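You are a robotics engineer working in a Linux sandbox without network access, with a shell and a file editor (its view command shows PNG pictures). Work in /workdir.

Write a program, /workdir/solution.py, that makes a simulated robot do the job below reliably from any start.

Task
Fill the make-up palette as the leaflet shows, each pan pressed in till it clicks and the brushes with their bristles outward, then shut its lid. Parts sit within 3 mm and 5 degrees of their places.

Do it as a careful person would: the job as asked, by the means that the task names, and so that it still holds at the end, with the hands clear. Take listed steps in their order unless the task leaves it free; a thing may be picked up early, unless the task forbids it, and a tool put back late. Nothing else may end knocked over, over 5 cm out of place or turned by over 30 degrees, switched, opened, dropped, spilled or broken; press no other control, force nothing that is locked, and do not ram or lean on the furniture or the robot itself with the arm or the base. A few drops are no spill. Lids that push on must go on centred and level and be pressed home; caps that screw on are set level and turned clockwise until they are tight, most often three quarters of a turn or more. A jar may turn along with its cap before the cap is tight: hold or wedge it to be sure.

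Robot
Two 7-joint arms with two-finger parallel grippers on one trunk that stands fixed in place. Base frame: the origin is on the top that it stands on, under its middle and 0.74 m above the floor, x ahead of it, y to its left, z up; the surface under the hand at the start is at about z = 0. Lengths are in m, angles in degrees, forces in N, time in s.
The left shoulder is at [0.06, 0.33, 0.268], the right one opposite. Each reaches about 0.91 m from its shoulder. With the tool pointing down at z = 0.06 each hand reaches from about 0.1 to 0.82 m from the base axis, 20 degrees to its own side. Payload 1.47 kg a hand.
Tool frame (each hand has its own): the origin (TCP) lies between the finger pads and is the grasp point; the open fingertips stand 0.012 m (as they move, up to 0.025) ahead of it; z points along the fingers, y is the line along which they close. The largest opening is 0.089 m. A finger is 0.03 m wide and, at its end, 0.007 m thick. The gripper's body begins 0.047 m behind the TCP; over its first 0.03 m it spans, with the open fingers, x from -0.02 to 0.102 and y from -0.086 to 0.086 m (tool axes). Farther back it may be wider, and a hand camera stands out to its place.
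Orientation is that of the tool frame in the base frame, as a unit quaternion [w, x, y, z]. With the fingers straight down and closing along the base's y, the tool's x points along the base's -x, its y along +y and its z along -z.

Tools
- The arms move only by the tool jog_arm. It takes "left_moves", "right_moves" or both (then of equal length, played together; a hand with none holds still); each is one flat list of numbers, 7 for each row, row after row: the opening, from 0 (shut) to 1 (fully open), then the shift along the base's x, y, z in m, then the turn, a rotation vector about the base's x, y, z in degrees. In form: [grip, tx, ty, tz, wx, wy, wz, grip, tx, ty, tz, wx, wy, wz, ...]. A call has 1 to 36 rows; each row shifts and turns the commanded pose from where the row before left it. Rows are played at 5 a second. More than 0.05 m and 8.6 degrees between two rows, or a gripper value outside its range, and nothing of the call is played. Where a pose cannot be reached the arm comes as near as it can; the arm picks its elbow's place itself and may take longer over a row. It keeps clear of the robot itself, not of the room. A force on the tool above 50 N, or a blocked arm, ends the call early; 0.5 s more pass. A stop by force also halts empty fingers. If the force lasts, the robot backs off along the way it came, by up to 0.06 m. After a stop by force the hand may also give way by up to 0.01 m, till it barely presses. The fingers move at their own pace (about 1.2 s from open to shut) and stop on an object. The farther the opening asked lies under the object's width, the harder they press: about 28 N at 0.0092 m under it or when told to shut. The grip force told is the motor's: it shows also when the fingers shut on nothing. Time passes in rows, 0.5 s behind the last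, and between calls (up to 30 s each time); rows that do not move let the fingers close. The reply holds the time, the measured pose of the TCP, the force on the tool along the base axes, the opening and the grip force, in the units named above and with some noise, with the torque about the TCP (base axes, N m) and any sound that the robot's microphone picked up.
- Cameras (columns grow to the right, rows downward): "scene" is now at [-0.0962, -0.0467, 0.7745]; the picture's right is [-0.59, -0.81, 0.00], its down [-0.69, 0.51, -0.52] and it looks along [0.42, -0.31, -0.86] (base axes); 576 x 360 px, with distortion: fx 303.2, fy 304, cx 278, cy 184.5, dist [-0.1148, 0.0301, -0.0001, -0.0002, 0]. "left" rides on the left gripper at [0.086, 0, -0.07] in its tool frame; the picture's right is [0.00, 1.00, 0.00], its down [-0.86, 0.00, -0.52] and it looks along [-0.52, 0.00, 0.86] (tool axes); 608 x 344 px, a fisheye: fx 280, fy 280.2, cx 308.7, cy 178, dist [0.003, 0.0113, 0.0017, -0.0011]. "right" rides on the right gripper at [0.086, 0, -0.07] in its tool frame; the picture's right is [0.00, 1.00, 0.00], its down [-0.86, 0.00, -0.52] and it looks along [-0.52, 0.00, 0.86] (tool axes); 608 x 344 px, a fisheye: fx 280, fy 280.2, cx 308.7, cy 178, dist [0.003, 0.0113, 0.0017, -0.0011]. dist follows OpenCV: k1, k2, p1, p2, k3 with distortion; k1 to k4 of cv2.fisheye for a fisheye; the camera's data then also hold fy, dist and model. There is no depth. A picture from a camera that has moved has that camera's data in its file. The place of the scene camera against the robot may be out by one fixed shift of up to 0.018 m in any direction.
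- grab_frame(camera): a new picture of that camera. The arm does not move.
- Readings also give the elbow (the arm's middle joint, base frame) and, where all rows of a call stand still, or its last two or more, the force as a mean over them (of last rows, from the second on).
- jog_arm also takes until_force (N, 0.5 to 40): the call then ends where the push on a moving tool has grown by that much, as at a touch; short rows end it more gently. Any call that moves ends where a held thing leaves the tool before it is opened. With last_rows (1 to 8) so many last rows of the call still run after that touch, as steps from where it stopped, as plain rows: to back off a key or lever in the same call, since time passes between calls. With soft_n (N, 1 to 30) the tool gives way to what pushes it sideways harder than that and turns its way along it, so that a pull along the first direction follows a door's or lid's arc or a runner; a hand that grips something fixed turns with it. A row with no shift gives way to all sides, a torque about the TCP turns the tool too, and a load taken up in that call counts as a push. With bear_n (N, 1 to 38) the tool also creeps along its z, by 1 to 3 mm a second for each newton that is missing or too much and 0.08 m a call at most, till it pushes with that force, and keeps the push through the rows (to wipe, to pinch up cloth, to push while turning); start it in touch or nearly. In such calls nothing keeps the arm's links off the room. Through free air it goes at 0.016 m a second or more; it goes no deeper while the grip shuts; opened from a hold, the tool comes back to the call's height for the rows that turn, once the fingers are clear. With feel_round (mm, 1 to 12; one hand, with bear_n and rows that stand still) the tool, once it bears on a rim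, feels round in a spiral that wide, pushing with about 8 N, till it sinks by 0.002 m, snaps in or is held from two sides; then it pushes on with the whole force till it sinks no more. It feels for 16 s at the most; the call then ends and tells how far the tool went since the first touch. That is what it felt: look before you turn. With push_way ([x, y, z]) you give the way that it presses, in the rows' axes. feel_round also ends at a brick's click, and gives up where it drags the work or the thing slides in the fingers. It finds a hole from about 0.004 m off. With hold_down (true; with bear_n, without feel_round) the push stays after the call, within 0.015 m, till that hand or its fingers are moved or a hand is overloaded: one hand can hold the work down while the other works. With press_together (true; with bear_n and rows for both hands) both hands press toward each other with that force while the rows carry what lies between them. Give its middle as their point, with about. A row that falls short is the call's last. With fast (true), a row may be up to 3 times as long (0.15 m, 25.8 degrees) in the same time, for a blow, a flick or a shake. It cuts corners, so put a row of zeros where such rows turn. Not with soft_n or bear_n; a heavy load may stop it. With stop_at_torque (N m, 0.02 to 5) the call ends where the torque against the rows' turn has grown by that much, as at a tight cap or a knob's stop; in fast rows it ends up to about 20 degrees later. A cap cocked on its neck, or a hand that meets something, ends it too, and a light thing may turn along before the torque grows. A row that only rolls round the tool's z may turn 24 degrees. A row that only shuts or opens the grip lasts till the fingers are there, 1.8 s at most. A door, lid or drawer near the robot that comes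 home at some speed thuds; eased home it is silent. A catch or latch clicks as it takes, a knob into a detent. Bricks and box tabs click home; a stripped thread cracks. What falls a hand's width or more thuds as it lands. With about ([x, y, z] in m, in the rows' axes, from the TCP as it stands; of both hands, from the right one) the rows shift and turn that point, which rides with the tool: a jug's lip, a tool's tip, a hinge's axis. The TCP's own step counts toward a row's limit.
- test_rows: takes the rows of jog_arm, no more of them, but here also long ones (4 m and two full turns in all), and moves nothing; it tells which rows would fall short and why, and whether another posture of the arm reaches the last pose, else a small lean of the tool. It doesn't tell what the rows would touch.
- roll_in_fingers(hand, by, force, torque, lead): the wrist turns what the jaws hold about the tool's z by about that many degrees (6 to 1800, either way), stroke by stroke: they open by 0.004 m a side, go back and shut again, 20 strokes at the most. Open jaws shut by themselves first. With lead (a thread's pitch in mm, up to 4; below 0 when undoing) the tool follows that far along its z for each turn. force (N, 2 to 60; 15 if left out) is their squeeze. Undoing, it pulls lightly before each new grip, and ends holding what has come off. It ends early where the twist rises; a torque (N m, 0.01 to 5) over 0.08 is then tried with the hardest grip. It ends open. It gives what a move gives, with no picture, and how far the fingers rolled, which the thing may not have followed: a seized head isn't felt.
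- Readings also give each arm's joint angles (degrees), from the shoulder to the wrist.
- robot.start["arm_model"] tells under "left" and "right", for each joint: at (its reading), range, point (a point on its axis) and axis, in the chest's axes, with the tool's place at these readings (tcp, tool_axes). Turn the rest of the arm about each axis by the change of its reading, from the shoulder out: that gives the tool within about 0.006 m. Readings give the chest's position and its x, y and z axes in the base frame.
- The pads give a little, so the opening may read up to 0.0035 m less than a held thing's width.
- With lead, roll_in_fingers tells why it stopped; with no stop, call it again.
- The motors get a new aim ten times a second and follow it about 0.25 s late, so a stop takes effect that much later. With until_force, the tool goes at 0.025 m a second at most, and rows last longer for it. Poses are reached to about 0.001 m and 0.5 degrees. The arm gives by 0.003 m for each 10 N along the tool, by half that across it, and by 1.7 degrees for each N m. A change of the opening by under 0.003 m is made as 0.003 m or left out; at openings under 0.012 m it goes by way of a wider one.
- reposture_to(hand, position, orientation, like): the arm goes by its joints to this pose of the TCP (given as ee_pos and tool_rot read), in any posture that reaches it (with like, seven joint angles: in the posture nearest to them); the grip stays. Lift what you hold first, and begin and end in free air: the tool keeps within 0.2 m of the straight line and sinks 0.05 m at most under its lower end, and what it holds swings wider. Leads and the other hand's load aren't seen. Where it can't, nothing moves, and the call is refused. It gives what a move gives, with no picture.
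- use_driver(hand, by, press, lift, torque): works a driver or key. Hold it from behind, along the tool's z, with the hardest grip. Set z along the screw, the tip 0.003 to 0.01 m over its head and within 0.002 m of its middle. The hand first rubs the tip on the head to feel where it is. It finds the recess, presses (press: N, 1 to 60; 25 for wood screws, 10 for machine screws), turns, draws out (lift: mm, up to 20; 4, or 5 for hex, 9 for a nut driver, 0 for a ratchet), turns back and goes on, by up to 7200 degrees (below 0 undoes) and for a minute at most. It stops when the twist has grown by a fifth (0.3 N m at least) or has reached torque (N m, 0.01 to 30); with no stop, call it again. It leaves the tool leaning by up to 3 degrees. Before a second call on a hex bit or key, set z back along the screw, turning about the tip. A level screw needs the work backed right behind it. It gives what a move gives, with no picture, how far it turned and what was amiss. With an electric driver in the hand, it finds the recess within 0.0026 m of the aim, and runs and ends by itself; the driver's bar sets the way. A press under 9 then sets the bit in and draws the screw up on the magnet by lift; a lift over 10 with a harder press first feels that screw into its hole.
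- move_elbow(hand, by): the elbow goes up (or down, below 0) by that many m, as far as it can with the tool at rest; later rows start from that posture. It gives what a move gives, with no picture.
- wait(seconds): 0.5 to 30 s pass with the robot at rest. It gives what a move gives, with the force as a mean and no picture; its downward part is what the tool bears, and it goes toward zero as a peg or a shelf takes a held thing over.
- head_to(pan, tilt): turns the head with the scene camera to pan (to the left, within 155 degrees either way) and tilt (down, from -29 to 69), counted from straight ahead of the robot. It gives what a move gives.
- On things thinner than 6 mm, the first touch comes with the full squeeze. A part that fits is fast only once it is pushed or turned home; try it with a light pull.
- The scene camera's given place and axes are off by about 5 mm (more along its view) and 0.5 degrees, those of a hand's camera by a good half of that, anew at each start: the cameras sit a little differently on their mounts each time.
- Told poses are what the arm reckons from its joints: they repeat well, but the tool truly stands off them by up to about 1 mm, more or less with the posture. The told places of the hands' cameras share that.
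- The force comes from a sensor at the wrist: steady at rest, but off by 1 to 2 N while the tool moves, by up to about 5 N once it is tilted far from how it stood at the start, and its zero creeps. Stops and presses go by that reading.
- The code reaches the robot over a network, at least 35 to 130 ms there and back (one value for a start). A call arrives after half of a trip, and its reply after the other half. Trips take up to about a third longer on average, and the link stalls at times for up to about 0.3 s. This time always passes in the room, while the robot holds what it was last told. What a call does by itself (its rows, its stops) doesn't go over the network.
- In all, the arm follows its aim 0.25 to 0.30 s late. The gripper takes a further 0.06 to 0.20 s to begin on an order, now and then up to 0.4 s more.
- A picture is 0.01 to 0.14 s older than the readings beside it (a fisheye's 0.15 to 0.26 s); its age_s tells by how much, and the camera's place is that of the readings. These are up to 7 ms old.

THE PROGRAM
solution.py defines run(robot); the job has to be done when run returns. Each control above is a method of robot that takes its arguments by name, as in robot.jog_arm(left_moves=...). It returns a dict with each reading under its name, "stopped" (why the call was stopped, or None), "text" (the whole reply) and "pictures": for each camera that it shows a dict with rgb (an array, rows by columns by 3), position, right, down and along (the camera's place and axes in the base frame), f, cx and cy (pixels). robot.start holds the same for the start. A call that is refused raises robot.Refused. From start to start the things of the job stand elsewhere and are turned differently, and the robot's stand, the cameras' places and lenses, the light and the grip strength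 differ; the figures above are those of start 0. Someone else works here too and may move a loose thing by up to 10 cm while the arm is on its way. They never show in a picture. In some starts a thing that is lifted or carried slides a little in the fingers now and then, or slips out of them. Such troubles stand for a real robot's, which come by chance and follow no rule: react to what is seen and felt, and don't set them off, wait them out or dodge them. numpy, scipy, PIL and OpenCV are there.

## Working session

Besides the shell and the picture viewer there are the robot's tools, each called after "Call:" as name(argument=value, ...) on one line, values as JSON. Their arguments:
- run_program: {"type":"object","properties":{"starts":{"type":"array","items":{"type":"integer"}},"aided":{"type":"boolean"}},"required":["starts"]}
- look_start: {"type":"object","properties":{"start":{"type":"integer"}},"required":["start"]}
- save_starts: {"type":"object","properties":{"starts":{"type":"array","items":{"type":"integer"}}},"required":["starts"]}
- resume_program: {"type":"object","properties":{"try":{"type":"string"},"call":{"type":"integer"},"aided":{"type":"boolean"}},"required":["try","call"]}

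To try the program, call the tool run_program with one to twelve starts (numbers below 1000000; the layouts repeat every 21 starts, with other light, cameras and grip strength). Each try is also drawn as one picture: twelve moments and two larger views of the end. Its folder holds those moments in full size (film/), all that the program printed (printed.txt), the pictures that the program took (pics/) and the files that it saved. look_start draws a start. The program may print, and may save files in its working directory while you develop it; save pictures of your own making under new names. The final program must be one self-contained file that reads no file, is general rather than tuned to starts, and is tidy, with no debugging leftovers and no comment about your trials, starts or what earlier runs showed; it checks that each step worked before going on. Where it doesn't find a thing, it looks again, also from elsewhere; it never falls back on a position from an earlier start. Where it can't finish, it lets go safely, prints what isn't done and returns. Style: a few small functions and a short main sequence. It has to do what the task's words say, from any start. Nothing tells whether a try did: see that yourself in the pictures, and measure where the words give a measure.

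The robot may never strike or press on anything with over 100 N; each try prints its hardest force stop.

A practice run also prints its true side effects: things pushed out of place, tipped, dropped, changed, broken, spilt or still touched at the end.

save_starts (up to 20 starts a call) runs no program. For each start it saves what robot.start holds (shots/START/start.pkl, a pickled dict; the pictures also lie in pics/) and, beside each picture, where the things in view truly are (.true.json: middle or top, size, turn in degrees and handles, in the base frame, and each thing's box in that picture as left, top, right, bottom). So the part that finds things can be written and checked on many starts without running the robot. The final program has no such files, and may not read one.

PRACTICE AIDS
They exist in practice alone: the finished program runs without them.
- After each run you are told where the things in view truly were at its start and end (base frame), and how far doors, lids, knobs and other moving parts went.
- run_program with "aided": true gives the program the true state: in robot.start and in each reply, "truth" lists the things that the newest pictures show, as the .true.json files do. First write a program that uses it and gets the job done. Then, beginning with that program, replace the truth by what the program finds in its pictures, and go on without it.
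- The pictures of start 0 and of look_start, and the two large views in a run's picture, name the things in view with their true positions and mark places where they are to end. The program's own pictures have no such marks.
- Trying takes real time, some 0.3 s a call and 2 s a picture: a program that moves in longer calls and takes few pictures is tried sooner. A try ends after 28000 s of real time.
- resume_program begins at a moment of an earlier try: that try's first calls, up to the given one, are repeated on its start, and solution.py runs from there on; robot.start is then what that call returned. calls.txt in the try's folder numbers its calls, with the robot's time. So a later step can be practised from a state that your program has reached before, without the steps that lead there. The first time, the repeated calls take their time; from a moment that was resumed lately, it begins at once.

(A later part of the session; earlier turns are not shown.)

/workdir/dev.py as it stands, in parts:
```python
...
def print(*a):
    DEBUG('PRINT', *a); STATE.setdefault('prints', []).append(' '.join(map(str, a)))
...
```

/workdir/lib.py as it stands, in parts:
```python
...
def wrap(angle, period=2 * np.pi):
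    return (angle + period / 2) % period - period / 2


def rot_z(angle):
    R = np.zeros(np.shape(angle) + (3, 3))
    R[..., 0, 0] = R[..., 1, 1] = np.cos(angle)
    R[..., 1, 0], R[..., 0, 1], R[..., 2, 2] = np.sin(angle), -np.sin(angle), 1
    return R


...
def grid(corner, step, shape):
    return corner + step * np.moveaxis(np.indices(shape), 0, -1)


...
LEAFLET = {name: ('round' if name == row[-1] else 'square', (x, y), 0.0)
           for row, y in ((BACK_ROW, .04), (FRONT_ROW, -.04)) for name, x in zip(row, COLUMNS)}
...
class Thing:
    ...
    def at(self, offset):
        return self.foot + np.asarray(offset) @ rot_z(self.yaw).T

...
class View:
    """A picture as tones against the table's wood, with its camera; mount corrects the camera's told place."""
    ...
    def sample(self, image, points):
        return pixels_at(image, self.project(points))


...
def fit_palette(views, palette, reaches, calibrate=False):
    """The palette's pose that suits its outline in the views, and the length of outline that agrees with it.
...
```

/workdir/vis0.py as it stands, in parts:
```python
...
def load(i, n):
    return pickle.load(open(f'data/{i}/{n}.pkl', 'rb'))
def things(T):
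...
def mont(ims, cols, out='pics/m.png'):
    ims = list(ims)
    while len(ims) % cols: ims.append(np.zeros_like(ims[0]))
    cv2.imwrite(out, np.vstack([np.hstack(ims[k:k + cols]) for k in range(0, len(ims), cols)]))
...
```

```bash
cd /workdir; cat vis0.py; cat dump.py; ls runs/020_start0 | grep -c insert; ls runs/020_start0 | head -30; python3 - <<'E'
import pickle,glob
p,r,t,w=pickle.load(open(sorted(glob.glob('runs/020_start0/p*insert*'))[0],'rb'))
print(t[:4]); print(r.keys()); print({k:v for k,v in p.items() if k!='rgb'})
E
```

```text
from lib import *
import pickle, glob, os
def load(i, n):
    return pickle.load(open(f'data/{i}/{n}.pkl', 'rb'))
def things(T):
    out = {}
    for t in (T.values() if isinstance(T, dict) else T):
        n = t['name']
        if 'size' not in t: continue
        yaw = np.radians(t.get('yaw', 0)); foot = np.array([*t['centre'][:2], t['foot_top_z'][0]]); k = n.split()[0]
        if n == 'make-up palette': out['palette'] = Thing('palette', 'palette', foot, yaw)
        elif n.endswith('eye brush'): out[k + ' brush'] = Thing(k + ' brush', 'brush', foot, yaw)
        elif k in LEAFLET and n.endswith(' pan'): out[k] = Thing(k, LEAFLET[k][0], foot, yaw)
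    return out
def raw(i): return pickle.load(open(f'data/{i}/truth.pkl', 'rb'))
def truth(i): return things(raw(i))
def views(i, *pats):
    return [View(pickle.load(open(f, 'rb'))[0]) for p in pats for f in sorted(glob.glob(f'data/{i}/{p}.pkl'))]
def mont(ims, cols, out='pics/m.png'):
    ims = list(ims)
    while len(ims) % cols: ims.append(np.zeros_like(ims[0]))
    cv2.imwrite(out, np.vstack([np.hstack(ims[k:k + cols]) for k in range(0, len(ims), cols)]))
def calibrated(i):
    """All views of a layout with mounts: name -> (view, truth of that picture)."""
    f = f'data/{i}/mounts.pkl'
    if not os.path.exists(f):
        M = {}
        for h in HANDS:
            V = views(i, f'cal_{h}?', f'{h}?'); fit_palette(V, truth(i)['palette'], (12, 8, 4, 2), True); M[h] = V[0].mount
        pickle.dump(M, open(f, 'wb'))
    M = pickle.load(open(f, 'rb')); out = {}
    for f in sorted(glob.glob(f'data/{i}/*.pkl')):
        n = os.path.basename(f)[:-4]
        if n in ('truth', 'H', 'mounts'): continue
        p, r, t = pickle.load(open(f, 'rb'))
        out[n] = View(p, M['left'] if 'left' in n else M['right'] if 'right' in n else np.zeros(6)), things(t)
    return out
import sys,pickle,cv2,numpy as np
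# dump.py out cols scale pkl...
out,cols,sc=sys.argv[1],int(sys.argv[2]),float(sys.argv[3]); ims=[]
for f in sys.argv[4:]:
    im=np.ascontiguousarray(pickle.load(open(f,'rb'))[0]['rgb'][...,::-1]); im=cv2.copyMakeBorder(im,0,360-im.shape[0],0,608-im.shape[1],0)
    im=cv2.resize(im,None,fx=sc,fy=sc,interpolation=cv2.INTER_CUBIC if sc>1 else cv2.INTER_AREA)
    cv2.putText(im,f[5:-4],(4,14),0,.5,(0,255,255),1); ims.append(im)
while len(ims)%cols: ims.append(np.zeros_like(ims[0]))
cv2.imwrite(out,np.vstack([np.hstack(ims[k:k+cols]) for k in range(0,len(ims),cols)]))
15
calls.txt
film
film.png
heights.pkl
log.txt
p001_look_from_head_scene.pkl
p002_look_from_head_scene.pkl
p003_look_from_head_scene.pkl
p004_look_from_head_scene.pkl
p005_look_from_head_scene.pkl
p006_aim_right.pkl
p007_aim_right.pkl
p008_aim_right.pkl
p009_aim_left.pkl
p010_aim_left.pkl
p011_aim_left.pkl
p012_aim_left.pkl
p013_aim_left.pkl
p014_aim_left.pkl
p015_aim_left.pkl
p016_aim_left.pkl
p017_aim_right.pkl
p018_aim_right.pkl
p019_aim_right.pkl
p020_aim_right.pkl
p021_sight_right.pkl
p022_insert_right.pkl
p023_insert_right.pkl
p024_insert_right.pkl
p025_sight_right.pkl
[{'name': 'make-up palette', 'centre': [0.279, -0.269, 0.007], 'size': [0.244, 0.136, 0.013], 'yaw': -84.0, 'tilt': 0, 'foot_top_z': [0.0, 0.013]}, {'name': 'pink eye brush', 'centre': [0.391, -0.011, 0.005], 'size': [0.1, 0.01, 0.01], 'yaw': -121.0, 'tilt': 0, 'foot_top_z': [0.0, 0.01]}, {'name': 'white eye brush', 'centre': [0.328, -0.606, 0.005], 'size': [0.1, 0.01, 0.01], 'yaw': 36.0, 'tilt': 0, 'foot_top_z': [0.0, 0.01]}, {'name': 'champagne eye shadow pan', 'centre': [0.308, -0.169, 0.089], 'size': [0.03, 0.03, 0.012], 'yaw': 6.0, 'tilt': 1, 'foot_top_z': [0.083, 0.094]}]
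dict_keys(['stopped', 'text', 'clock', 'left_ee_pos', 'left_tool_rot', 'left_force', 'left_moment', 'left_width', 'left_gripper_force', 'left_joint angles', 'left_elbow', 'right_ee_pos', 'right_tool_rot', 'right_force', 'right_moment', 'right_width', 'right_gripper_force', 'right_joint angles', 'right_elbow', 'chest position', 'chest axes', 'head pan, tilt'])
{'position': array([ 0.2995, -0.0823,  0.1831]), 'right': array([ 9.945e-01,  1.055e-01, -1.000e-04]), 'down': array([ 0.0904, -0.8523,  0.5153]), 'along': array([ 0.0543, -0.5125, -0.857 ]), 'f': 280.0, 'cx': 308.7, 'cy': 178.0, 'fy': 280.2, 'dist': array([ 0.003 ,  0.0113,  0.0017, -0.0011]), 'model': 'fisheye', 'age_s': 0.203}
```

```bash
cd /workdir; cat > t25.py <<'E'
from vis0 import *
import re
def tool(r,h):
    w,*xyz=r[h+'_tool_rot']; return np.array(r[h+'_ee_pos']),Rotation.from_quat([*xyz,w]).as_matrix()
for run in ('020_start0','020_start2','020_start7'):
    print(run); last=None
    for f in sorted(glob.glob(f'runs/{run}/p*_insert_*.pkl')):
        p,r,t,w=pickle.load(open(f,'rb')); h=f.split('_')[-1][:-4]; P,R=tool(r,h)
        c=[x for x in t if 'size' in x and (x['name'].endswith(' pan') or x['name'].endswith('eye brush')) and np.linalg.norm(x['centre']-P)<.06]
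        if not c: print(f,'none'); continue
        x=c[0]; o=np.round((x['centre']-P)@R*1e3,1)
        s=(x['name'].split()[0],x['tilt'])
        if s!=last: print(' ',f[-20:-16],r['clock'],s,o,'lean',round(np.degrees(np.arcsin(R[2,0]))))
        last=s
E
python3 t25.py; grep -n -B6 "slipped" runs/020_start7/log.txt | cut -c1-220
```

```text
020_start0
  022_ 103.5 ('champagne', 1) [-1.8 -0.5 24.6] lean 0
  023_ 110.5 ('champagne', 0) [-1.3 -0.3 24.3] lean 0
  028_ 149.8 ('champagne', 1) [-0.1 -0.  23.9] lean 0
  032_ 181.4 ('champagne', 0) [-0.5 -0.1 24.1] lean 0
  p034 215.3 ('gilt', 0) [-2.1  0.  24.1] lean 0
  p035 222.8 ('gilt', 2) [-1.5 -0.1 22.2] lean -1
  046_ 403.2 ('cocoa', 0) [ 1.   0.3 25.1] lean 0
  048_ 417.5 ('cocoa', 1) [ 0.2  0.5 24.9] lean 0
  051_ 442.9 ('cocoa', 0) [ 0.1  0.3 24.7] lean 0
  053_ 464.5 ('plum', 0) [-14.8  -0.1  24.9] lean 45
  055_ 485.4 ('petal', 0) [-0.8 -0.4 23.6] lean 0
020_start2
  022_ 126.1 ('champagne', 1) [-1.7 -0.5 24.7] lean 0
  024_ 146.4 ('gilt', 0) [ 0.1 -0.7 25.5] lean 0
  026_ 161.0 ('gilt', 3) [-0.4 -0.4 24.7] lean 0
  029_ 186.7 ('gilt', 0) [-0.5 -0.3 25.1] lean 0
  030_ 194.2 ('gilt', 2) [-0.5  0.4 23.3] lean 0
  p032 235.1 ('copper', 0) [-15.2  -0.1  25.4] lean 45
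  044_ 392.3 ('plum', 0) [-1.  -0.4 23.2] lean 0
  p046 426.4 ('petal', 0) [ 6.2 -0.3 25.7] lean -15
  p048 454.1 ('frost', 1) [ 0.2  0.4 24.3] lean 0
  p049 461.0 ('frost', 3) [ 0.1  0.2 22.8] lean 0
  p050 468.1 ('frost', 6) [ 0.   0.7 22.4] lean -1
  p052 488.4 ('slate', 0) [-2.4  0.3 24.3] lean 0
  p059 529.9 ('slate', 1) [ 0.7  0.1 24.2] lean 0
  p065 563.3 ('slate', 0) [ 1.  -0.  24.4] lean 0
  p071 596.7 ('slate', 2) [ 0.  -0.2 23.4] lean 0
  p072 604.4 ('slate', 7) [-0.5 -0.1 22.2] lean 0
  p079 633.6 ('slate', 0) [-0.1  0.5 24.2] lean 0
  p090 693.0 ('slate', 1) [ 1.2 -0.2 24. ] lean 0
  p091 700.4 ('slate', 6) [ 1.3  0.2 22.5] lean -1
  095_ 743.7 ('moss', 0) [ 5.2  0.3 27.1] lean -15
  096_ 749.7 ('moss', 4) [ 5.3  0.6 27.2] lean -15
  100_ 804.3 ('lagoon', 0) [-1.1  0.5 27.8] lean 0
  p103 839.9 ('navy', 0) [ 1.  -0.3 24.9] lean 0
  p105 855.1 ('navy', 1) [ 1.1 -0.  24.3] lean 0
  p115 922.0 ('navy', 0) [ 0.  -0.2 24.5] lean 0
  p133 1027.0 ('navy', 1) [ 0.2 -0.5 23.9] lean 0
  p139 1061.2 ('navy', 0) [-0.5  0.3 25. ] lean 0
  p151 1143.1 ('poppy', 0) [-1.2 -0.7 24. ] lean 0
  p152 1151.1 ('poppy', 8) [-0.8 -0.1 22.3] lean -1
  p153 1158.7 ('poppy', 10) [-0.3 -0.6 22.6] lean -1
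  p156 1192.9 ('poppy', 0) [-3.2 -0.3 27.9] lean 0
  p158 1214.9 ('pink', 0) [-1.7 -0.2 25.3] lean 0
  p160 1240.1 ('white', 0) [ 0.6 -0.2 26.8] lean 0
  p161 1248.2 ('white', 1) [-0.1 -0.5 26.1] lean 0
  p165 1282.7 ('white', 0) [-1.9  0.5 26.1] lean 0
  p166 1290.4 ('white', 1) [-1.5  0.2 25.6] lean 1
  p170 1325.1 ('white', 0) [-0.7  0.7 27.1] lean 0
020_start7
  p024 134.8 ('champagne', 0) [-9.7  0.3 27. ] lean 15
  p026 157.3 ('gilt', 0) [-0.2 -0.2 24.5] lean 0
  p027 164.6 ('gilt', 6) [-0.1  0.6 23.6] lean 0
  029_ 198.5 ('copper', 0) [ 0.5  0.3 27.1] lean 0
  031_ 211.3 ('copper', 4) [ 1.  -0.2 25.5] lean -1
  033_ 232.5 ('cocoa', 0) [ 9.  -0.  26.5] lean -15
  034_ 239.6 ('cocoa', 1) [ 8.1 -0.3 26.3] lean -15
  035_ 246.8 ('cocoa', 4) [ 7.8  0.2 25.1] lean -15
  046_ 309.4 ('plum', 0) [ 0.8 -0.1 24.7] lean 0
  055_ 370.9 ('plum', 3) [ 1.3  0.4 23.4] lean 0
  058_ 397.1 ('plum', 0) [ 0.5 -0.1 25.5] lean 0
  059_ 404.1 ('plum', 1) [ 1.1  0.2 24.5] lean 0
  060_ 412.3 ('plum', 3) [ 0.7 -0.  24.4] lean -1
  063_ 444.6 ('plum', 0) [ 0.2 -0.3 24.4] lean 0
  064_ 451.4 ('plum', 2) [ 0.  -0.4 25.1] lean 0
  065_ 458.4 ('plum', 5) [ 0.2 -0.  24.9] lean -1
  p067 490.3 ('petal', 0) [-0.8  0.4 24.1] lean 0
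  p069 512.3 ('frost', 0) [ 0.1 -0.1 25.6] lean 0
  p070 519.2 ('frost', 3) [-0.4 -0.1 24.3] lean 0
  p071 526.4 ('frost', 4) [ 0.3  0.9 23.8] lean -1
  p074 552.6 ('frost', 0) [-0.7 -0.6 24.1] lean 0
  p075 560.7 ('frost', 5) [-0.5  0.1 23.2] lean 0
  077_ 589.3 ('slate', 0) [-0.1  0.2 25.2] lean 0
  078_ 596.6 ('slate', 2) [ 0.1 -0.4 24.4] lean 0
  079_ 604.0 ('slate', 4) [-0.4  0.1 24.4] lean 0
  081_ 628.1 ('moss', 0) [-7.4  0.3 27. ] lean 15
  p083 660.2 ('lagoon', 0) [-0.9  0.3 25. ] lean 0
  p084 666.9 ('lagoon', 3) [-1.2  0.1 23.2] lean 0
  p088 700.8 ('lagoon', 0) [ 0.9  0.2 25.4] lean 0
  p089 707.3 ('lagoon', 9) [ 0.8 -0.1 22.2] lean 0
  p090 714.0 ('lagoon', 7) [ 1.4  0.3 20.6] lean 1
  p093 740.2 ('lagoon', 0) [-0.6  0.1 25.6] lean 0
  p094 746.8 ('lagoon', 4) [-1.2  0.3 23.7] lean 0
  p095 754.1 ('lagoon', 9) [-0.5  0.2 23. ] lean 0
  p098 781.6 ('lagoon', 0) [ 0.2 -0.  24.4] lean 0
  p099 788.4 ('lagoon', 5) [-0.7  0.5 23. ] lean 0
  p101 808.7 ('navy', 0) [ 0.5  0.8 24.5] lean 0
  p102 816.0 ('navy', 2) [-0.1 -0.2 24.4] lean 0
  p103 823.5 ('navy', 3) [-0.1  0.4 23.8] lean 0
  p106 849.7 ('navy', 0) [ 0.  -0.3 24.6] lean 0
  p107 857.4 ('navy', 3) [-0.2  0.5 24.3] lean 0
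  p108 865.2 ('navy', 7) [ 0.2  0.2 23.6] lean 0
  p111 891.6 ('navy', 0) [-0.1 -0.  25.3] lean 0
  p112 899.8 ('navy', 3) [-0.2  0.6 23.7] lean 0
  116_ 965.8 ('pink', 0) [ 0.9  0.8 25.2] lean 0
  122_ 1006.2 ('pink', 3) [-0.5  0.2 24.8] lean 0
  p124 1041.3 ('white', 0) [ 0.3  0.5 26.1] lean 0
  p125 1049.4 ('white', 1) [-1.   0.4 25.2] lean 0
  p129 1086.3 ('white', 0) [-0.   0.9 26.9] lean 0
  p130 1095.0 ('white', 1) [-0.7 -0.3 26.5] lean 0
  p131 1103.9 ('white', 2) [ 0.   0.  26.2] lean 0
  p134 1131.3 ('white', 0) [-0.2 -0.2 26. ] lean 0
  p135 1139.2 ('white', 1) [ 0.3  0.7 25.3] lean 0
  p139 1173.6 ('white', 0) [-1.6  0.3 27. ] lean 0
  p140 1181.5 ('white', 1) [-2.   0.7 26.7] lean 1
  p144 1215.7 ('white', 0) [-0.1  0.9 24.7] lean 0
  p145 1223.9 ('white', 1) [ 0.3 -0.  25.6] lean 0
935- 938.7   hop right [59, 34, -2, 90, 1, 56, -60] [0.385 0.189 0.106] dev 0 T 2.3 True w 0.0181 
936- 938.7 look 113 sight right
937- 938.7 sight pink brush [0.3836 0.1872 0.    ] err [-0.4 -0.8  0. ] -0.2
938- 942.7   jog right 5 None {'until_force': 6} p [0.3834, 0.1868, 0.0302] off [-0.2 -0.4 -0.5] F [0.0, 0.2, 0.4] w 0.0181 
939- 944.2   jog right 0 0 {} p [0.3834, 0.1871, 0.0302] off  F [-0.1, 0.3, 0.4] w 0.01 
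940- 945.5   jog right 4 None {} p [0.3837, 0.1875, 0.1002] off [ 0.1  0.3 -5.5] F [0.0, -0.1, -0.2] w 0.0 {'stopped': 'stopped in row 4 (right hand): the held thing left the tool; the commanded pose is now the measured 
941: 945.5 PRINT pink brush slipped out
```

```bash
cd /workdir; python3 dump.py pics/m.png 2 1.5 runs/020_start0/p022_insert_right.pkl $(ls runs/020_start2/p*insert* | sed -n '10p;40p') $(ls runs/020_start7/p*insert* | sed -n '25p')
```

```text
(no output)
```

View /workdir/pics/m.png

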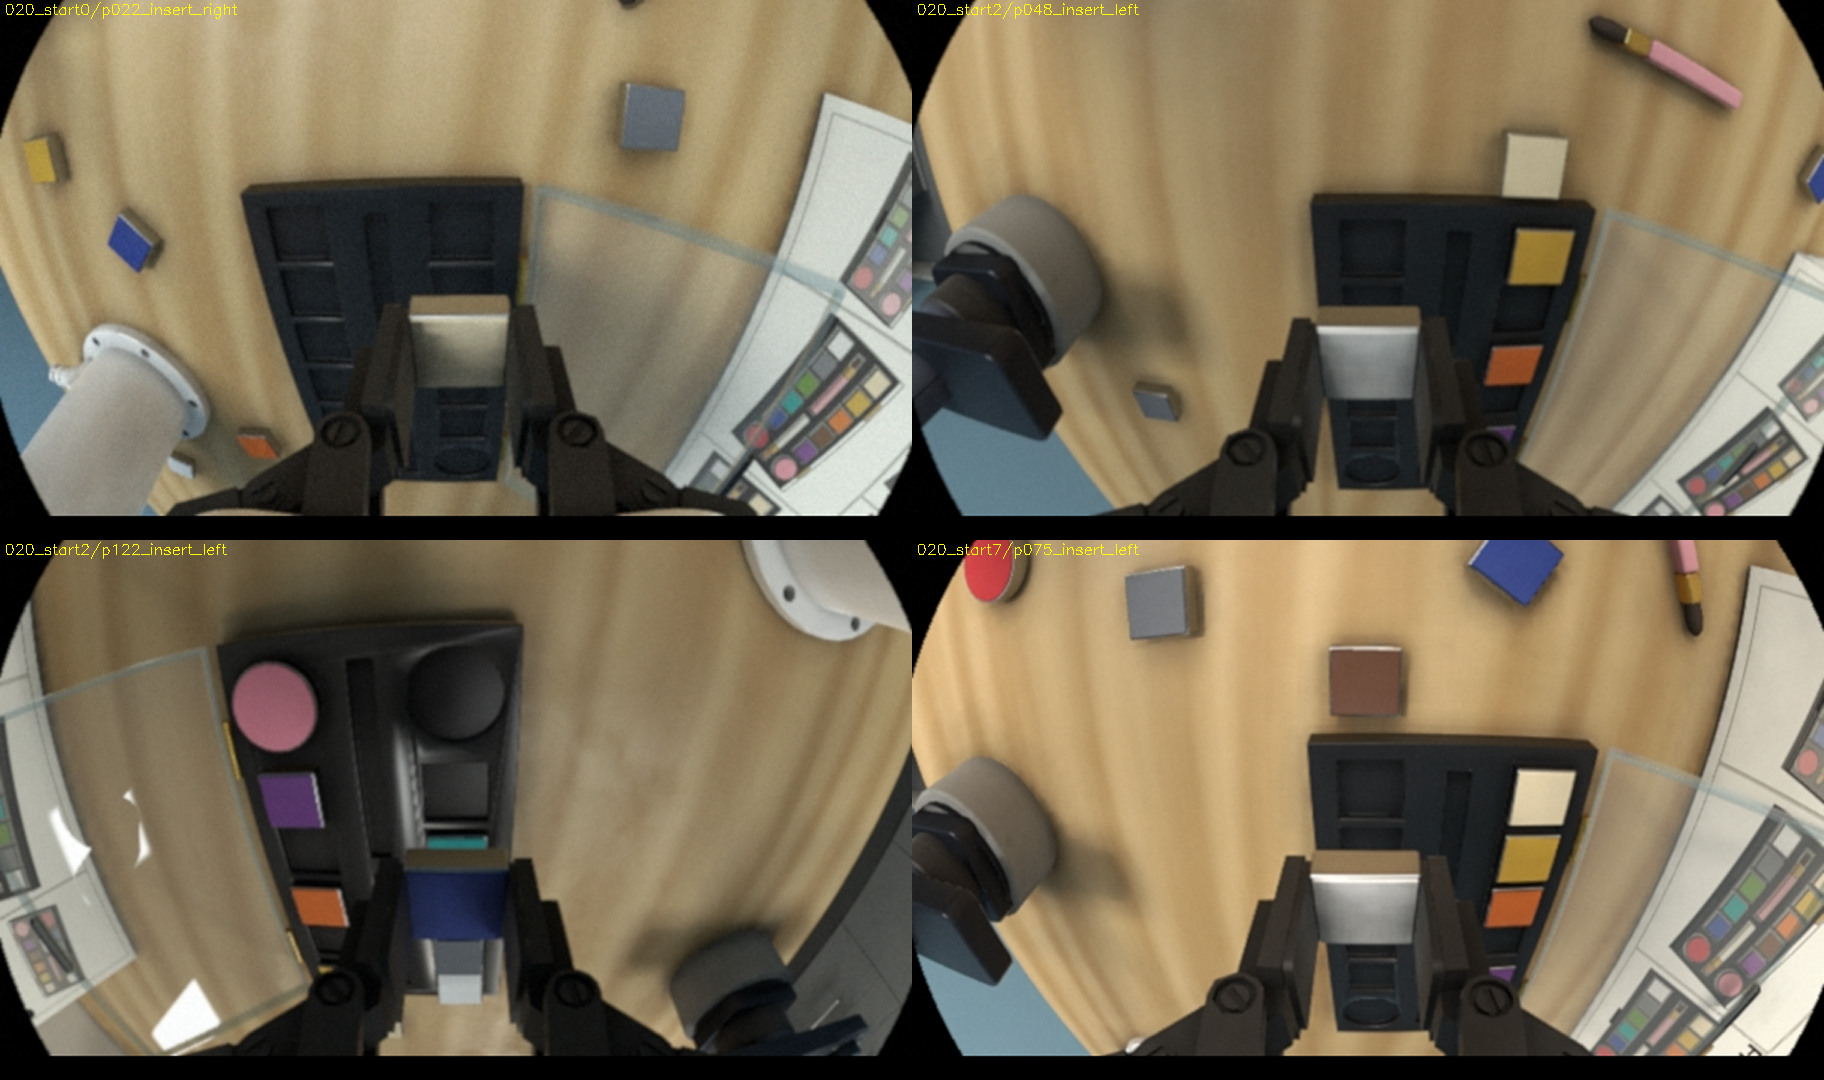

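```bash
cd /workdir; grep -h -B2 " touch " runs/020_start2/log.txt | grep -v "^--" | sed -e 's/stopped in row.*//' -e "s/{'stopped.*//" -e 's/  */ /g' | awk '/jog/{match($0,/off \[[^]]*\]/); printf "%s ", substr($0,RSTART,RLENGTH)} /touch/{print $0}' | cut -c1-150 | head -48
```

```text
off [ 0. 0.6 -0.6] off [ 0.2 -0.3 0.3]  130.4 touch [ 0.2 -0.3 -1.7] [0.0, -0.1, -0.6] None None
off [-0.1 0.7 0.3] off [0.1 0.2 7.2]  150.2 touch [0.1 0.2 5.2] [-0.1, -0.1, -0.2] None 
off [0.2 0. 0.4] off [0.2 0.1 7.6]  157.5 touch [0.2 0.1 5.6] [-0.2, -0.2, 0.2] None 
off [0.5 0.3 0. ] off [0.4 0.2 6.2]  164.9 touch [0.4 0.2 4.2] [-0.2, 0.0, 0.5] None 
off [0.1 0.6 0.7] off [0.3 0.8 6.8]  190.7 touch [0.3 0.8 4.8] [0.2, 0.1, 0.0] None 
off [ 0.6 -0.1 0.2] off [-0.3 0.6 6.5]  198.2 touch [-0.3 0.6 4.5] [-0.1, 0.2, 0.2] None 
off [-0.2 0.4 0.1] off [ 0.4 -0.8 3.6]  239.4 touch [ 0.4 -0.8 1.6] [0.4, 0.0, 1.8] None 
off [ 0.2 -0. 0.6] off [-0.1 -0.2 2.2]  396.7 touch [-0.1 -0.2 0.2] [-0.9, -0.6, 1.0] None 
off [ 0.6 -0.8 0.8] off [-0.4 0. 3.3]  430.9 touch [-0.4 0. 1.3] [0.0, -0.4, 0.6] None 
off [-0.3 -1. -0.2] off [ 0. -0.2 6.8]  457.9 touch [ 0. -0.2 4.8] [0.1, -0.4, 0.4] None 
off [ 0.6 0.1 -0.6] off [-0.2 0.3 4.9]  464.9 touch [-0.2 0.3 2.9] [0.1, -0.7, -0.1] None 
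off [ 0.4 -0.3 -0.5] off [ 0.5 -0.2 3. ]  472.3 touch [ 0.5 -0.2 1. ] [-0.1, -0.3, 0.7] None 
off [-0. -0.2 0.1] off [0.3 0.3 6.5]  492.4 touch [0.3 0.3 4.5] [0.0, -0.6, 0.2] None 
off [-0.2 -0.2 -0.7] off [ 0.3 -0.3 7. ]  526.6 touch [ 0.3 -0.3 5. ] [-0.2, -0.1, 0.3] None 
off [-0.2 0.1 -0.6] off [0.6 0.1 6.9]  533.6 touch [0.6 0.1 4.9] [-0.2, -0.1, 0.9] None 
off [ 0.9 0.1 -0.5] off [-0.1 0.1 6.5]  593.3 touch [-0.1 0.1 4.5] [0.1, -0.4, -0.2] None 
off [ 1. -0.4 0.1] off [ 0.6 -0.7 5.1]  600.9 touch [ 0.6 -0.7 3.1] [0.1, -0.9, 0.0] None 
off [-0.5 0.8 0.3] off [ 0.2 -0.1 6.5]  689.6 touch [ 0.2 -0.1 4.5] [0.1, -0.5, -0.3] None 
off [ 0.8 -0.1 -0.6] off [-0.1 0. 6.3]  696.9 touch [-0.1 0. 4.3] [0.0, -0.6, -0.1] None 
off [-0.8 -0.2 -0.5] off [ 1.1 -0.1 6.1]  704.4 touch [ 1.1 -0.1 4.1] [0.3, -0.3, 0.2] None 
off [0.4 0.4 1.4] off [ 0.7 -0. 18.5]  746.7 touch [ 0.7 -0. 16.5] [-0.5, -0.1, 0.8] None 
off [0.6 0.2 0. ] off [-0.9 0.5 6.3]  753.9 touch [-0.9 0.5 4.3] [-0.3, -0.4, -0.5] None 
off [0. 0.3 0.1] off [-0.5 0.3 8.2]  808.1 touch [-0.5 0.3 6.2] [-0.4, -0.7, -1.0] None 
off [ 0.6 0.1 -0.9] off [-0.2 -0.2 6.3]  815.1 touch [-0.2 -0.2 4.3] [-0.2, 0.0, 0.3] None 
off [ 0.4 -0.3 1. ] off [0.4 0.5 6.9]  843.9 touch [0.4 0.5 4.9] [0.0, -0.4, 0.5] None 
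off [-0.5 -0.4 -0.5] off [ 0.8 -0.4 6.7]  851.5 touch [ 0.8 -0.4 4.7] [0.1, -0.6, 0.3] None 
off [-0.1 -0.6 0.4] off [-0.2 0.1 6.4]  859.2 touch [-0.2 0.1 4.4] [-0.1, -0.7, 0.3] None 
off [ 0.9 0.3 -0.5] off [-0.7 0.4 6.8]  885.7 touch [-0.7 0.4 4.8] [0.0, -0.6, 0.1] None 
off [-0.2 -1.3 0.2] off [ 0.8 -0.1 10.7]  892.9 touch [ 0.8 -0.1 8.7] [0.2, -0.7, 0.2] None 
off [ 0.7 0.3 -0.1] off [ 0.3 -0.1 6.7]  925.8 touch [ 0.3 -0.1 4.7] [-0.1, -0.4, 0.1] None 
off [ 0.6 -0.8 0.5] off [-0.5 0.4 6.5]  961.7 touch [-0.5 0.4 4.5] [0.4, -0.4, 0.2] None 
off [ 0.4 -0. 0.1] off [-0.7 0.1 6.5] 1023.4 touch [-0.7 0.1 4.5] [-0.1, -0.7, 0.1] None 
off [0.9 0.5 0.7] off [-0.5 -1. 6.3] 1031.1 touch [-0.5 -1. 4.3] [-0.3, -0.2, 0.4] None 
off [-0.2 -0.4 -0.2] off [ 0.6 -0. 10.3] 1091.3 touch [ 0.6 -0. 8.3] [0.0, -0.3, 0.1] None 
off [0.1 0.2 0.5] off [ 0.1 -0.7 10.3] 1098.6 touch [ 0.1 -0.7 8.3] [-0.2, -0.4, 0.2] None 
off [ 0.2 -0.6 -1.1] off [ 0.1 -0.7 10.3] 1106.0 touch [ 0.1 -0.7 8.3] [-0.2, -0.3, 0.3] None 
off [-0.6 -0.5 0. ] off [0.6 0.6 7.1] 1147.6 touch [0.6 0.6 5.1] [-0.3, -1.0, 0.4] None 
off [-0.4 0.3 0.1] off [ 1.1 -1.1 5.1] 1155.2 touch [ 1.1 -1.1 3.1] [-0.4, -0.5, 0.4] None 
off [ 0.2 -0. 0.1] off [-0. -0.2 4.3] 1163.2 touch [-0. -0.2 2.3] [0.0, -0.6, 0.0] None 
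off [-0.9 -0.7 -0.5] off [-0.2 -0.5 7.2] 1197.7 touch [-0.2 -0.5 5.2] [0.1, -0.5, 0.8] None 
off [0.4 0.2 0.5] off [-0. -0.4 4.9] 1219.1 touch [-0. -0.4 2.9] [-0.3, -0.3, 0.6] None 
off [ 0.3 -0.1 -0.3] off [ 0.6 -0.4 5.8] 1244.2 touch [ 0.6 -0.4 3.8] [0.3, -0.2, 1.3] None 
off [-0.8 -0.5 -0.8] off [ 0.7 -0.1 4.8] 1252.2 touch [ 0.7 -0.1 2.8] [-0.1, -0.3, 0.6] None 
off [ 0.7 -1. 0.6] off [0.2 0.1 4.2] 1260.2 touch [0.2 0.1 2.2] [-0.1, -0.5, 0.5] None 
off [-0.9 -0.7 -0.6] off [ 1.3 -0.6 5.3] 1286.9 touch [ 1.3 -0.6 3.3] [0.0, -0.6, 0.8] None 
off [0.8 0.2 1. ] off [ 0.4 -0.8 4.5] 1294.6 touch [ 0.4 -0.8 2.5] [0.2, -0.2, 0.8] None 
off [-0.2 0.3 -0.1] off [ 0.5 -1. 4.8] 1302.3 touch [ 0.5 -1. 2.8] [-0.3, -0.8, 0.2] None 
off [ 0.4 -0.7 0.4] off [0.4 0.6 5.5] 1329.1 touch [0.4 0.6 3.5] [0.4, -0.6, 1.5] None 
```

```bash
cd /workdir; for s in 2 7; do awk '/plan pink brush/{f=1} f' runs/020_start$s/log.txt | grep -E "touch|press|held|in_hand|palette|PRINT|sight " | sed -e 's/stopped in row.*//' -e 's/np.float64(\([^)]*\))/\1/g' -e 's/  */ /g' | cut -c1-120 | head -34; done; python3 - <<'E'
import pickle,glob
for s in (2,7):
    f=sorted(glob.glob(f'runs/020_start{s}/p*.pkl'))[-1]
    for x in pickle.load(open(f,'rb'))[2]:
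        if 'eye brush' in x['name'] or 'palette'in x['name']: print(x)
E
```

```text
1206.2 look 157 sight left
1206.2 sight pink brush [ 0.3541 0.13 -0. ] err [ 2.1 2. -0. ] -0.5
1214.9 palette [ 0.2786 -0.1326 0.0006] 274.89 err [1.6 0.4 0.6] -0.1
1214.9 held pink brush [-4.2 -1.4 5.8] [0.66, 0.66, 0.4] 0.0
1214.9 in_hand err [ 1.6 -5.8 5.5] -0.5
1219.1 touch [-0. -0.4 2.9] [-0.3, -0.3, 0.6] None 
1221.2 press [ 0.2 -0.5 0.9] [0.0, -0.8, 0.4] None 
1228.4 look 159 sight left
1228.4 sight white brush [ 0.2844 -0.3364 -0. ] err [ 1.4 1.6 -0. ] -0.0
1240.1 palette [ 0.2762 -0.1335 -0. ] 275.33 err [-1.8 0.5 -0. ] 0.3
1240.1 held white brush [-7. 0.1 4.9] [0.63, 0.76, 0.67] 0.1
1240.1 in_hand err [-0.3 6.4 6.1] 0.1
1244.2 touch [ 0.6 -0.4 3.8] [0.3, -0.2, 1.3] None 
1246.6 press [ 2. -3.3 2.2] [-0.2, -0.4, 1.0] None 
1248.2 palette [ 2.775e-01 -1.350e-01 -2.000e-04] 275.11 err [-0.5 1. -0.2] 0.1
1248.2 held white brush [-7.5 0.4 5.4] [0.57, 0.66, 0.59] 0.6
1248.2 in_hand err [0.1 7.6 6.9] 0.1
1252.2 touch [ 0.7 -0.1 2.8] [-0.1, -0.3, 0.6] None 
1254.5 press [ 1.6 -2.4 2.1] [-0.1, 0.0, 1.1] None 
1255.9 palette [ 0.2779 -0.1369 0. ] 275.09 err [-1.1 0.1 0. ] 0.1
1255.9 held white brush [-7.4 0.5 5.3] [0.61, 0.67, 0.61] 0.5
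1255.9 in_hand err [-0.1 6.8 7.1] -0.0
1260.2 touch [0.2 0.1 2.2] [-0.1, -0.5, 0.5] None 
1262.5 press [ 0.5 -0.8 2.7] [0.5, -0.5, 1.1] None 
1264.0 PRINT white brush does not go into its well
1272.5 look 163 sight left
1272.5 sight white brush [ 0.2803 -0.3451 -0. ] err [ 0.3 2.9 -0. ] -0.3
1273.8 look 164 sight left
1273.8 sight white brush [ 0.2799 -0.346 0. ] err [-0.1 2. 0. ] -0.3
1282.7 palette [ 0.2779 -0.1377 -0.0003] 274.87 err [-0.1 1.3 -0.3] -0.1
1282.7 held white brush [-5.5 0.5 5.3] [0.71, 0.71, 0.63] 0.5
1282.7 in_hand err [-0.7 7.5 5.7] 0.6
1286.9 touch [ 1.3 -0.6 3.3] [0.0, -0.6, 0.8] None 
1289.0 press [ 2. -2.8 1.4] [-2.6, 5.3, 19.1] None None
 938.7 look 113 sight right
 938.7 sight pink brush [0.3836 0.1872 0. ] err [-0.4 -0.8 0. ] -0.2
 945.5 jog right 4 None {} p [0.3837, 0.1875, 0.1002] off [ 0.1 0.3 -5.5] F [0.0, -0.1, -0.2] w 0.0 {'stopped': '
 945.5 PRINT pink brush slipped out
 951.7 look 115 sight right
 951.7 sight pink brush [ 0.3835 0.1869 -0. ] err [ 0.5 -1.1 -0. ] 0.2
 971.8 PRINT the palette is not in view
 982.8 look 119 sight right
 982.8 sight pink brush [ 0.3194 0.1568 -0. ] err [ 0.4 -0.2 -0. ] 0.1
 987.7 look 120 sight right
 987.7 sight pink brush [ 0.3198 0.1568 -0. ] err [ 0.8 -0.2 -0. ] -0.0
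 998.7 palette [ 0.3138 -0.0524 -0. ] 271.05 err [ 0.8 -1.4 -0. ] 0.1
 998.7 held pink brush [-2.4 0.3 2.2] [0.69, 0.69, 0.7] 0.1
 998.7 in_hand err [1. 3.4 2.9] 0.1
1002.6 touch [0.3 0.1 4.5] [-0.1, 0.3, 1.0] None 
1004.7 press [ 0.8 -0.3 1.9] [-0.2, -0.5, 1.6] None 
1006.2 palette [ 3.141e-01 -5.120e-02 -2.000e-04] 271.04 err [ 0.1 -1.2 -0.2] 0.0
1006.2 held pink brush [ 4.9 0.3 -0.6] [0.61, 0.59, 0.53] -0.1
1006.2 in_hand err [ 0.1 -4.3 1.6] -0.1
1010.1 touch [0.4 0.4 4.7] [-0.5, 0.1, 1.3] None 
1012.5 press [ 0.7 -0.1 -0.6] [0.0, 0.7, 1.1] None 
1030.1 look 123 sight left
1030.1 sight white brush [ 0.2104 -0.3233 -0. ] err [ 1.4 -0.3 -0. ] 0.2
1041.3 palette [ 0.3136 -0.0473 -0.0004] 270.64 err [-0.4 0.7 -0.4] -0.4
1041.3 held white brush [-5.2 0.4 4.7] [0.84, 0.87, 0.86] -0.2
1041.3 in_hand err [-0.2 4.9 5.2] -0.0
1045.7 touch [ 1.2 -0.5 3.2] [0.2, -0.5, 1.4] None 
1048.0 press [ 2.2 -3.1 1.6] [0.2, 0.4, 1.6] None 
1049.4 palette [ 0.3152 -0.0498 0.0011] 270.83 err [ 1.2 -0.8 1.1] -0.2
1049.4 held white brush [-5.2 0.6 7.1] [0.84, 0.83, 0.84] -0.3
1049.4 in_hand err [0.1 6.2 7.6] -0.4
1053.9 touch [ 0.3 -0.6 1.5] [0.4, 0.4, 1.0] None 
1056.0 press [ 0.5 -1.1 1.7] [0.3, -0.1, 1.5] None 
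1057.4 palette [ 0.3156 -0.0523 0.0009] 270.97 err [ 0.6 -0.3 0.9] -0.0
{'name': 'make-up palette', 'centre': [0.274, -0.144, 0.007], 'size': [0.244, 0.136, 0.013], 'yaw': -88.0, 'tilt': 0, 'foot_top_z': [0.0, 0.013]}
{'name': 'pink eye brush', 'centre': [0.272, -0.08, 0.015], 'size': [0.1, 0.01, 0.01], 'yaw': 92.0, 'tilt': 2, 'foot_top_z': [0.008, 0.021]}
{'name': 'white eye brush', 'centre': [0.275, -0.202, 0.075], 'size': [0.1, 0.01, 0.01], 'yaw': -88.0, 'tilt': 0, 'foot_top_z': [0.07, 0.08]}
{'name': 'make-up palette lid', 'centre': [0.404, -0.138, 0.052], 'handles': [[0.459, -0.136, 0.099]], 'moves': 'turns', 'axis': [-0.04, 1.0, 0.0], 'pivot': [0.344, -0.141, 0.013], 'now': 140.0, 'shut_open': [0.0, 140.0]}
{'name': 'make-up palette', 'centre': [0.319, -0.07, 0.007], 'size': [0.244, 0.136, 0.013], 'yaw': -88.0, 'tilt': 0, 'foot_top_z': [0.0, 0.013]}
{'name': 'pink eye brush', 'centre': [0.316, -0.012, 0.013], 'size': [0.1, 0.01, 0.01], 'yaw': 93.0, 'tilt': 0, 'foot_top_z': [0.008, 0.018]}
{'name': 'white eye brush', 'centre': [0.32, -0.128, 0.088], 'size': [0.1, 0.01, 0.01], 'yaw': -87.0, 'tilt': 1, 'foot_top_z': [0.083, 0.094]}
{'name': 'make-up palette lid', 'centre': [0.449, -0.064, 0.052], 'handles': [[0.504, -0.062, 0.099]], 'moves': 'turns', 'axis': [-0.04, 1.0, 0.0], 'pivot': [0.389, -0.067, 0.013], 'now': 139.9, 'shut_open': [0.0, 140.0]}
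```

```bash
cd /workdir; python3 dump.py pics/m.png 2 1.5 runs/020_start2/p158_insert*.pkl runs/020_start2/p160_insert*.pkl runs/020_start7/p124_insert*.pkl runs/020_start2/p151_insert*.pkl
```

```text
(no output)
```

View /workdir/pics/m.png

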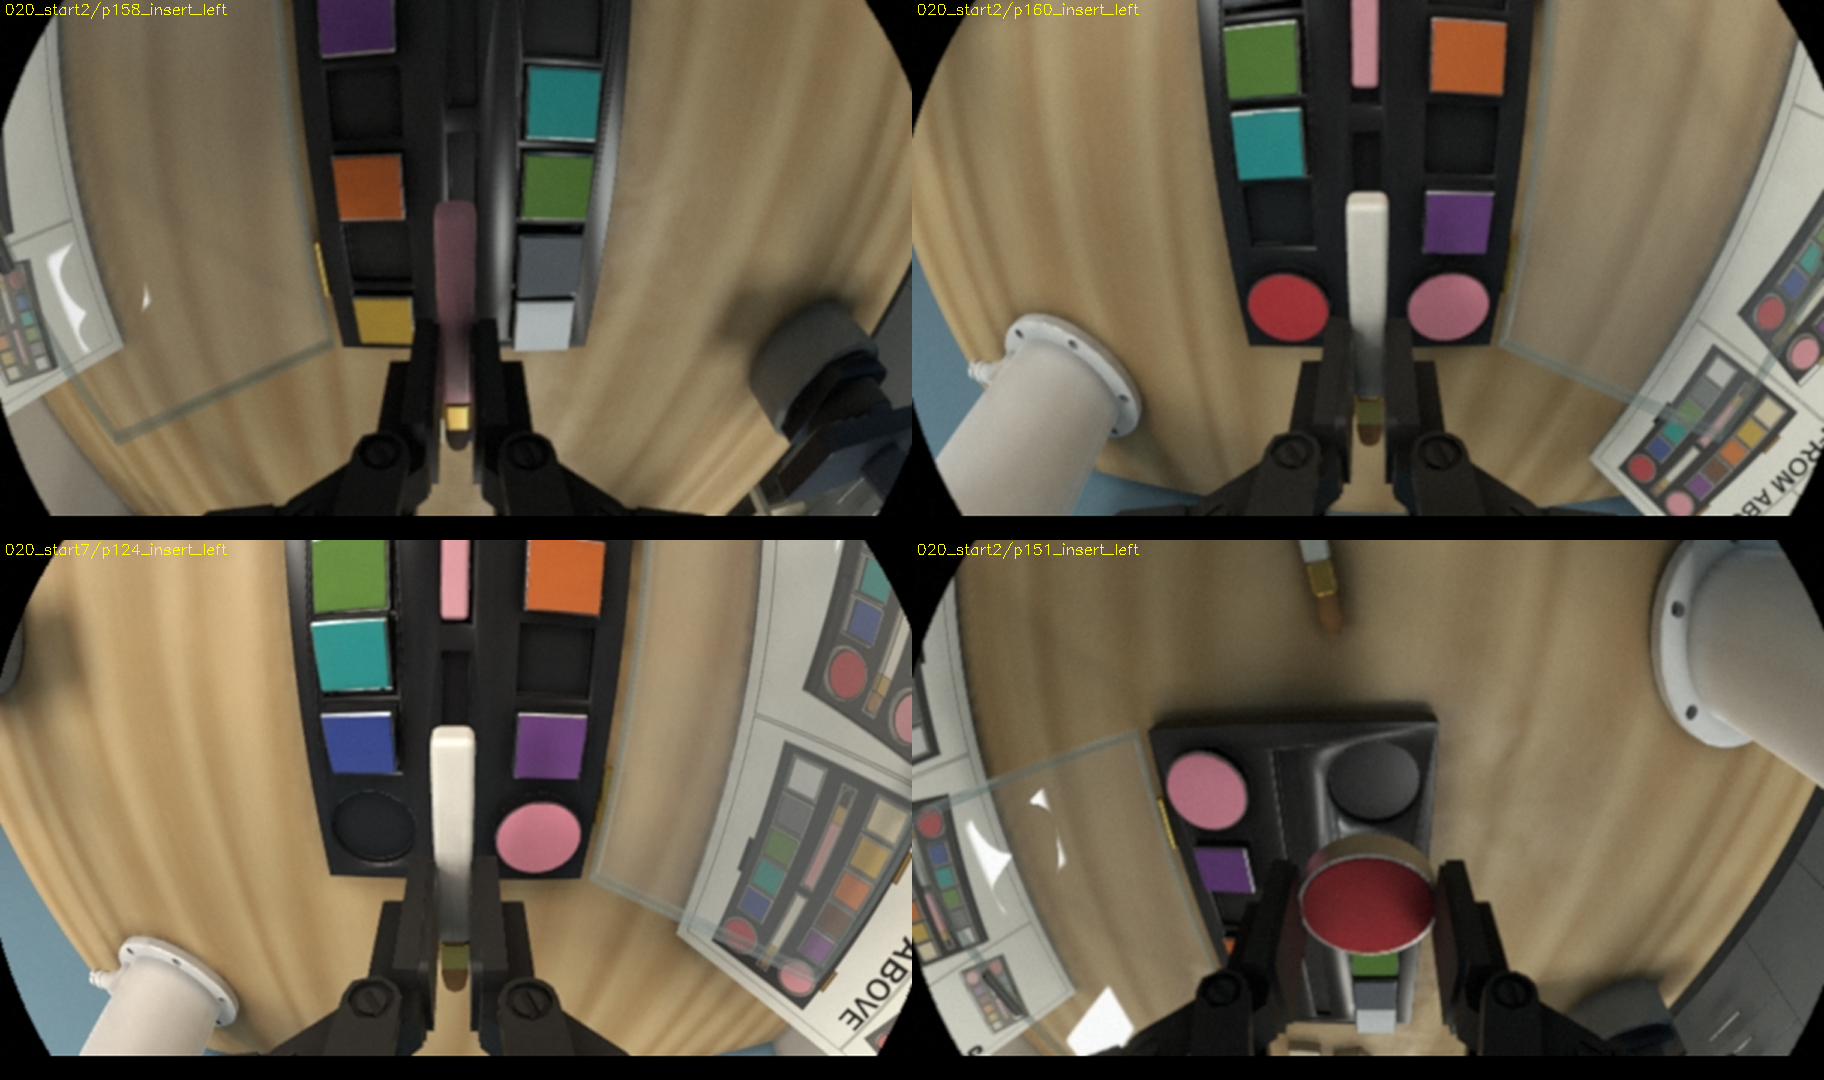

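```bash
cd /workdir; cat > t26.py <<'E'
from vis0 import *
F=sorted(glob.glob('runs/020_start*/p*_insert_*.pkl'))
S={}
for f in sorted(glob.glob('runs/020_start*/p*.pkl')):
    p,r,t,w=pickle.load(open(f,'rb'))
    if not t: continue
    T=things(t)
    if 'palette' not in T: continue
    for x in t:
        k=x['name'].split()[0]
        if k in LEAFLET and x['name'].endswith(' pan') and abs(x['centre'][2]-.014)<1e-4 and x['tilt']==0:
            o=(T[k].foot-T['palette'].foot)@rot_z(T['palette'].yaw)
            S.setdefault(k,set()).add((round(o[0]*1e3,2),round(o[1]*1e3,2),round(np.degrees(wrap(T[k].yaw-T['palette'].yaw,np.pi/2)))*(LEAFLET[k][0]=='square'),f[5:15]))
for k in LEAFLET:
    if k in S:
        print(k,np.array(LEAFLET[k][1])*1e3,[(run[-2:],len(A:=np.array([s[:3] for s in S[k] if s[3]==run])),A.mean(0).round(1).tolist()) for run in sorted({s[3] for s in S[k]})])
ims=[]
for f in F[::13][:12]:
    p,r,t,w=pickle.load(open(f,'rb')); v=View(p,w['mount']); T=things(t)
    pal=fit_palette([v],T['palette'],(7,3,2))[0]
    G=pal.at(grid(np.array([-.13,-.075,.013]),.0005,(520,300,1))[:,:,0])
    im=v.sample(np.float32(p['rgb']),G).swapaxes(0,1)[::-1]
    ims.append(np.uint8(np.clip((im/255)**.6*500-60,0,255))[...,::-1])
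mont(ims,3)
E
python3 t26.py
```

```text
champagne [-98.7  40. ] [('t7', 22, [-98.1, 39.8, 0.3])]
gilt [-63.1  40. ] [('t2', 19, [-97.8, 40.3, 0.0])]
copper [-27.5  40. ] [('t2', 15, [-26.9, 40.0, -0.1]), ('t7', 14, [-27.1, 40.1, 0.0])]
cocoa [ 8.1 40. ] [('t0', 3, [8.9, 40.0, 0.0])]
plum [43.6 40. ] [('t0', 2, [43.6, 39.8, 0.5]), ('t7', 15, [44.0, 40.0, -0.1])]
petal [91.4 40. ] [('t0', 1, [90.8, 39.2, 0.0]), ('t2', 17, [91.1, 39.8, 0.0]), ('t7', 17, [91.0, 40.2, 0.0])]
moss [-27.5 -40. ] [('t7', 11, [-27.0, -39.9, -0.2])]
lagoon [  8.1 -40. ] [('t2', 12, [8.5, -40.2, 0.4])]
poppy [ 91.4 -40. ] [('t2', 7, [90.9, -40.0, 0.0])]
```

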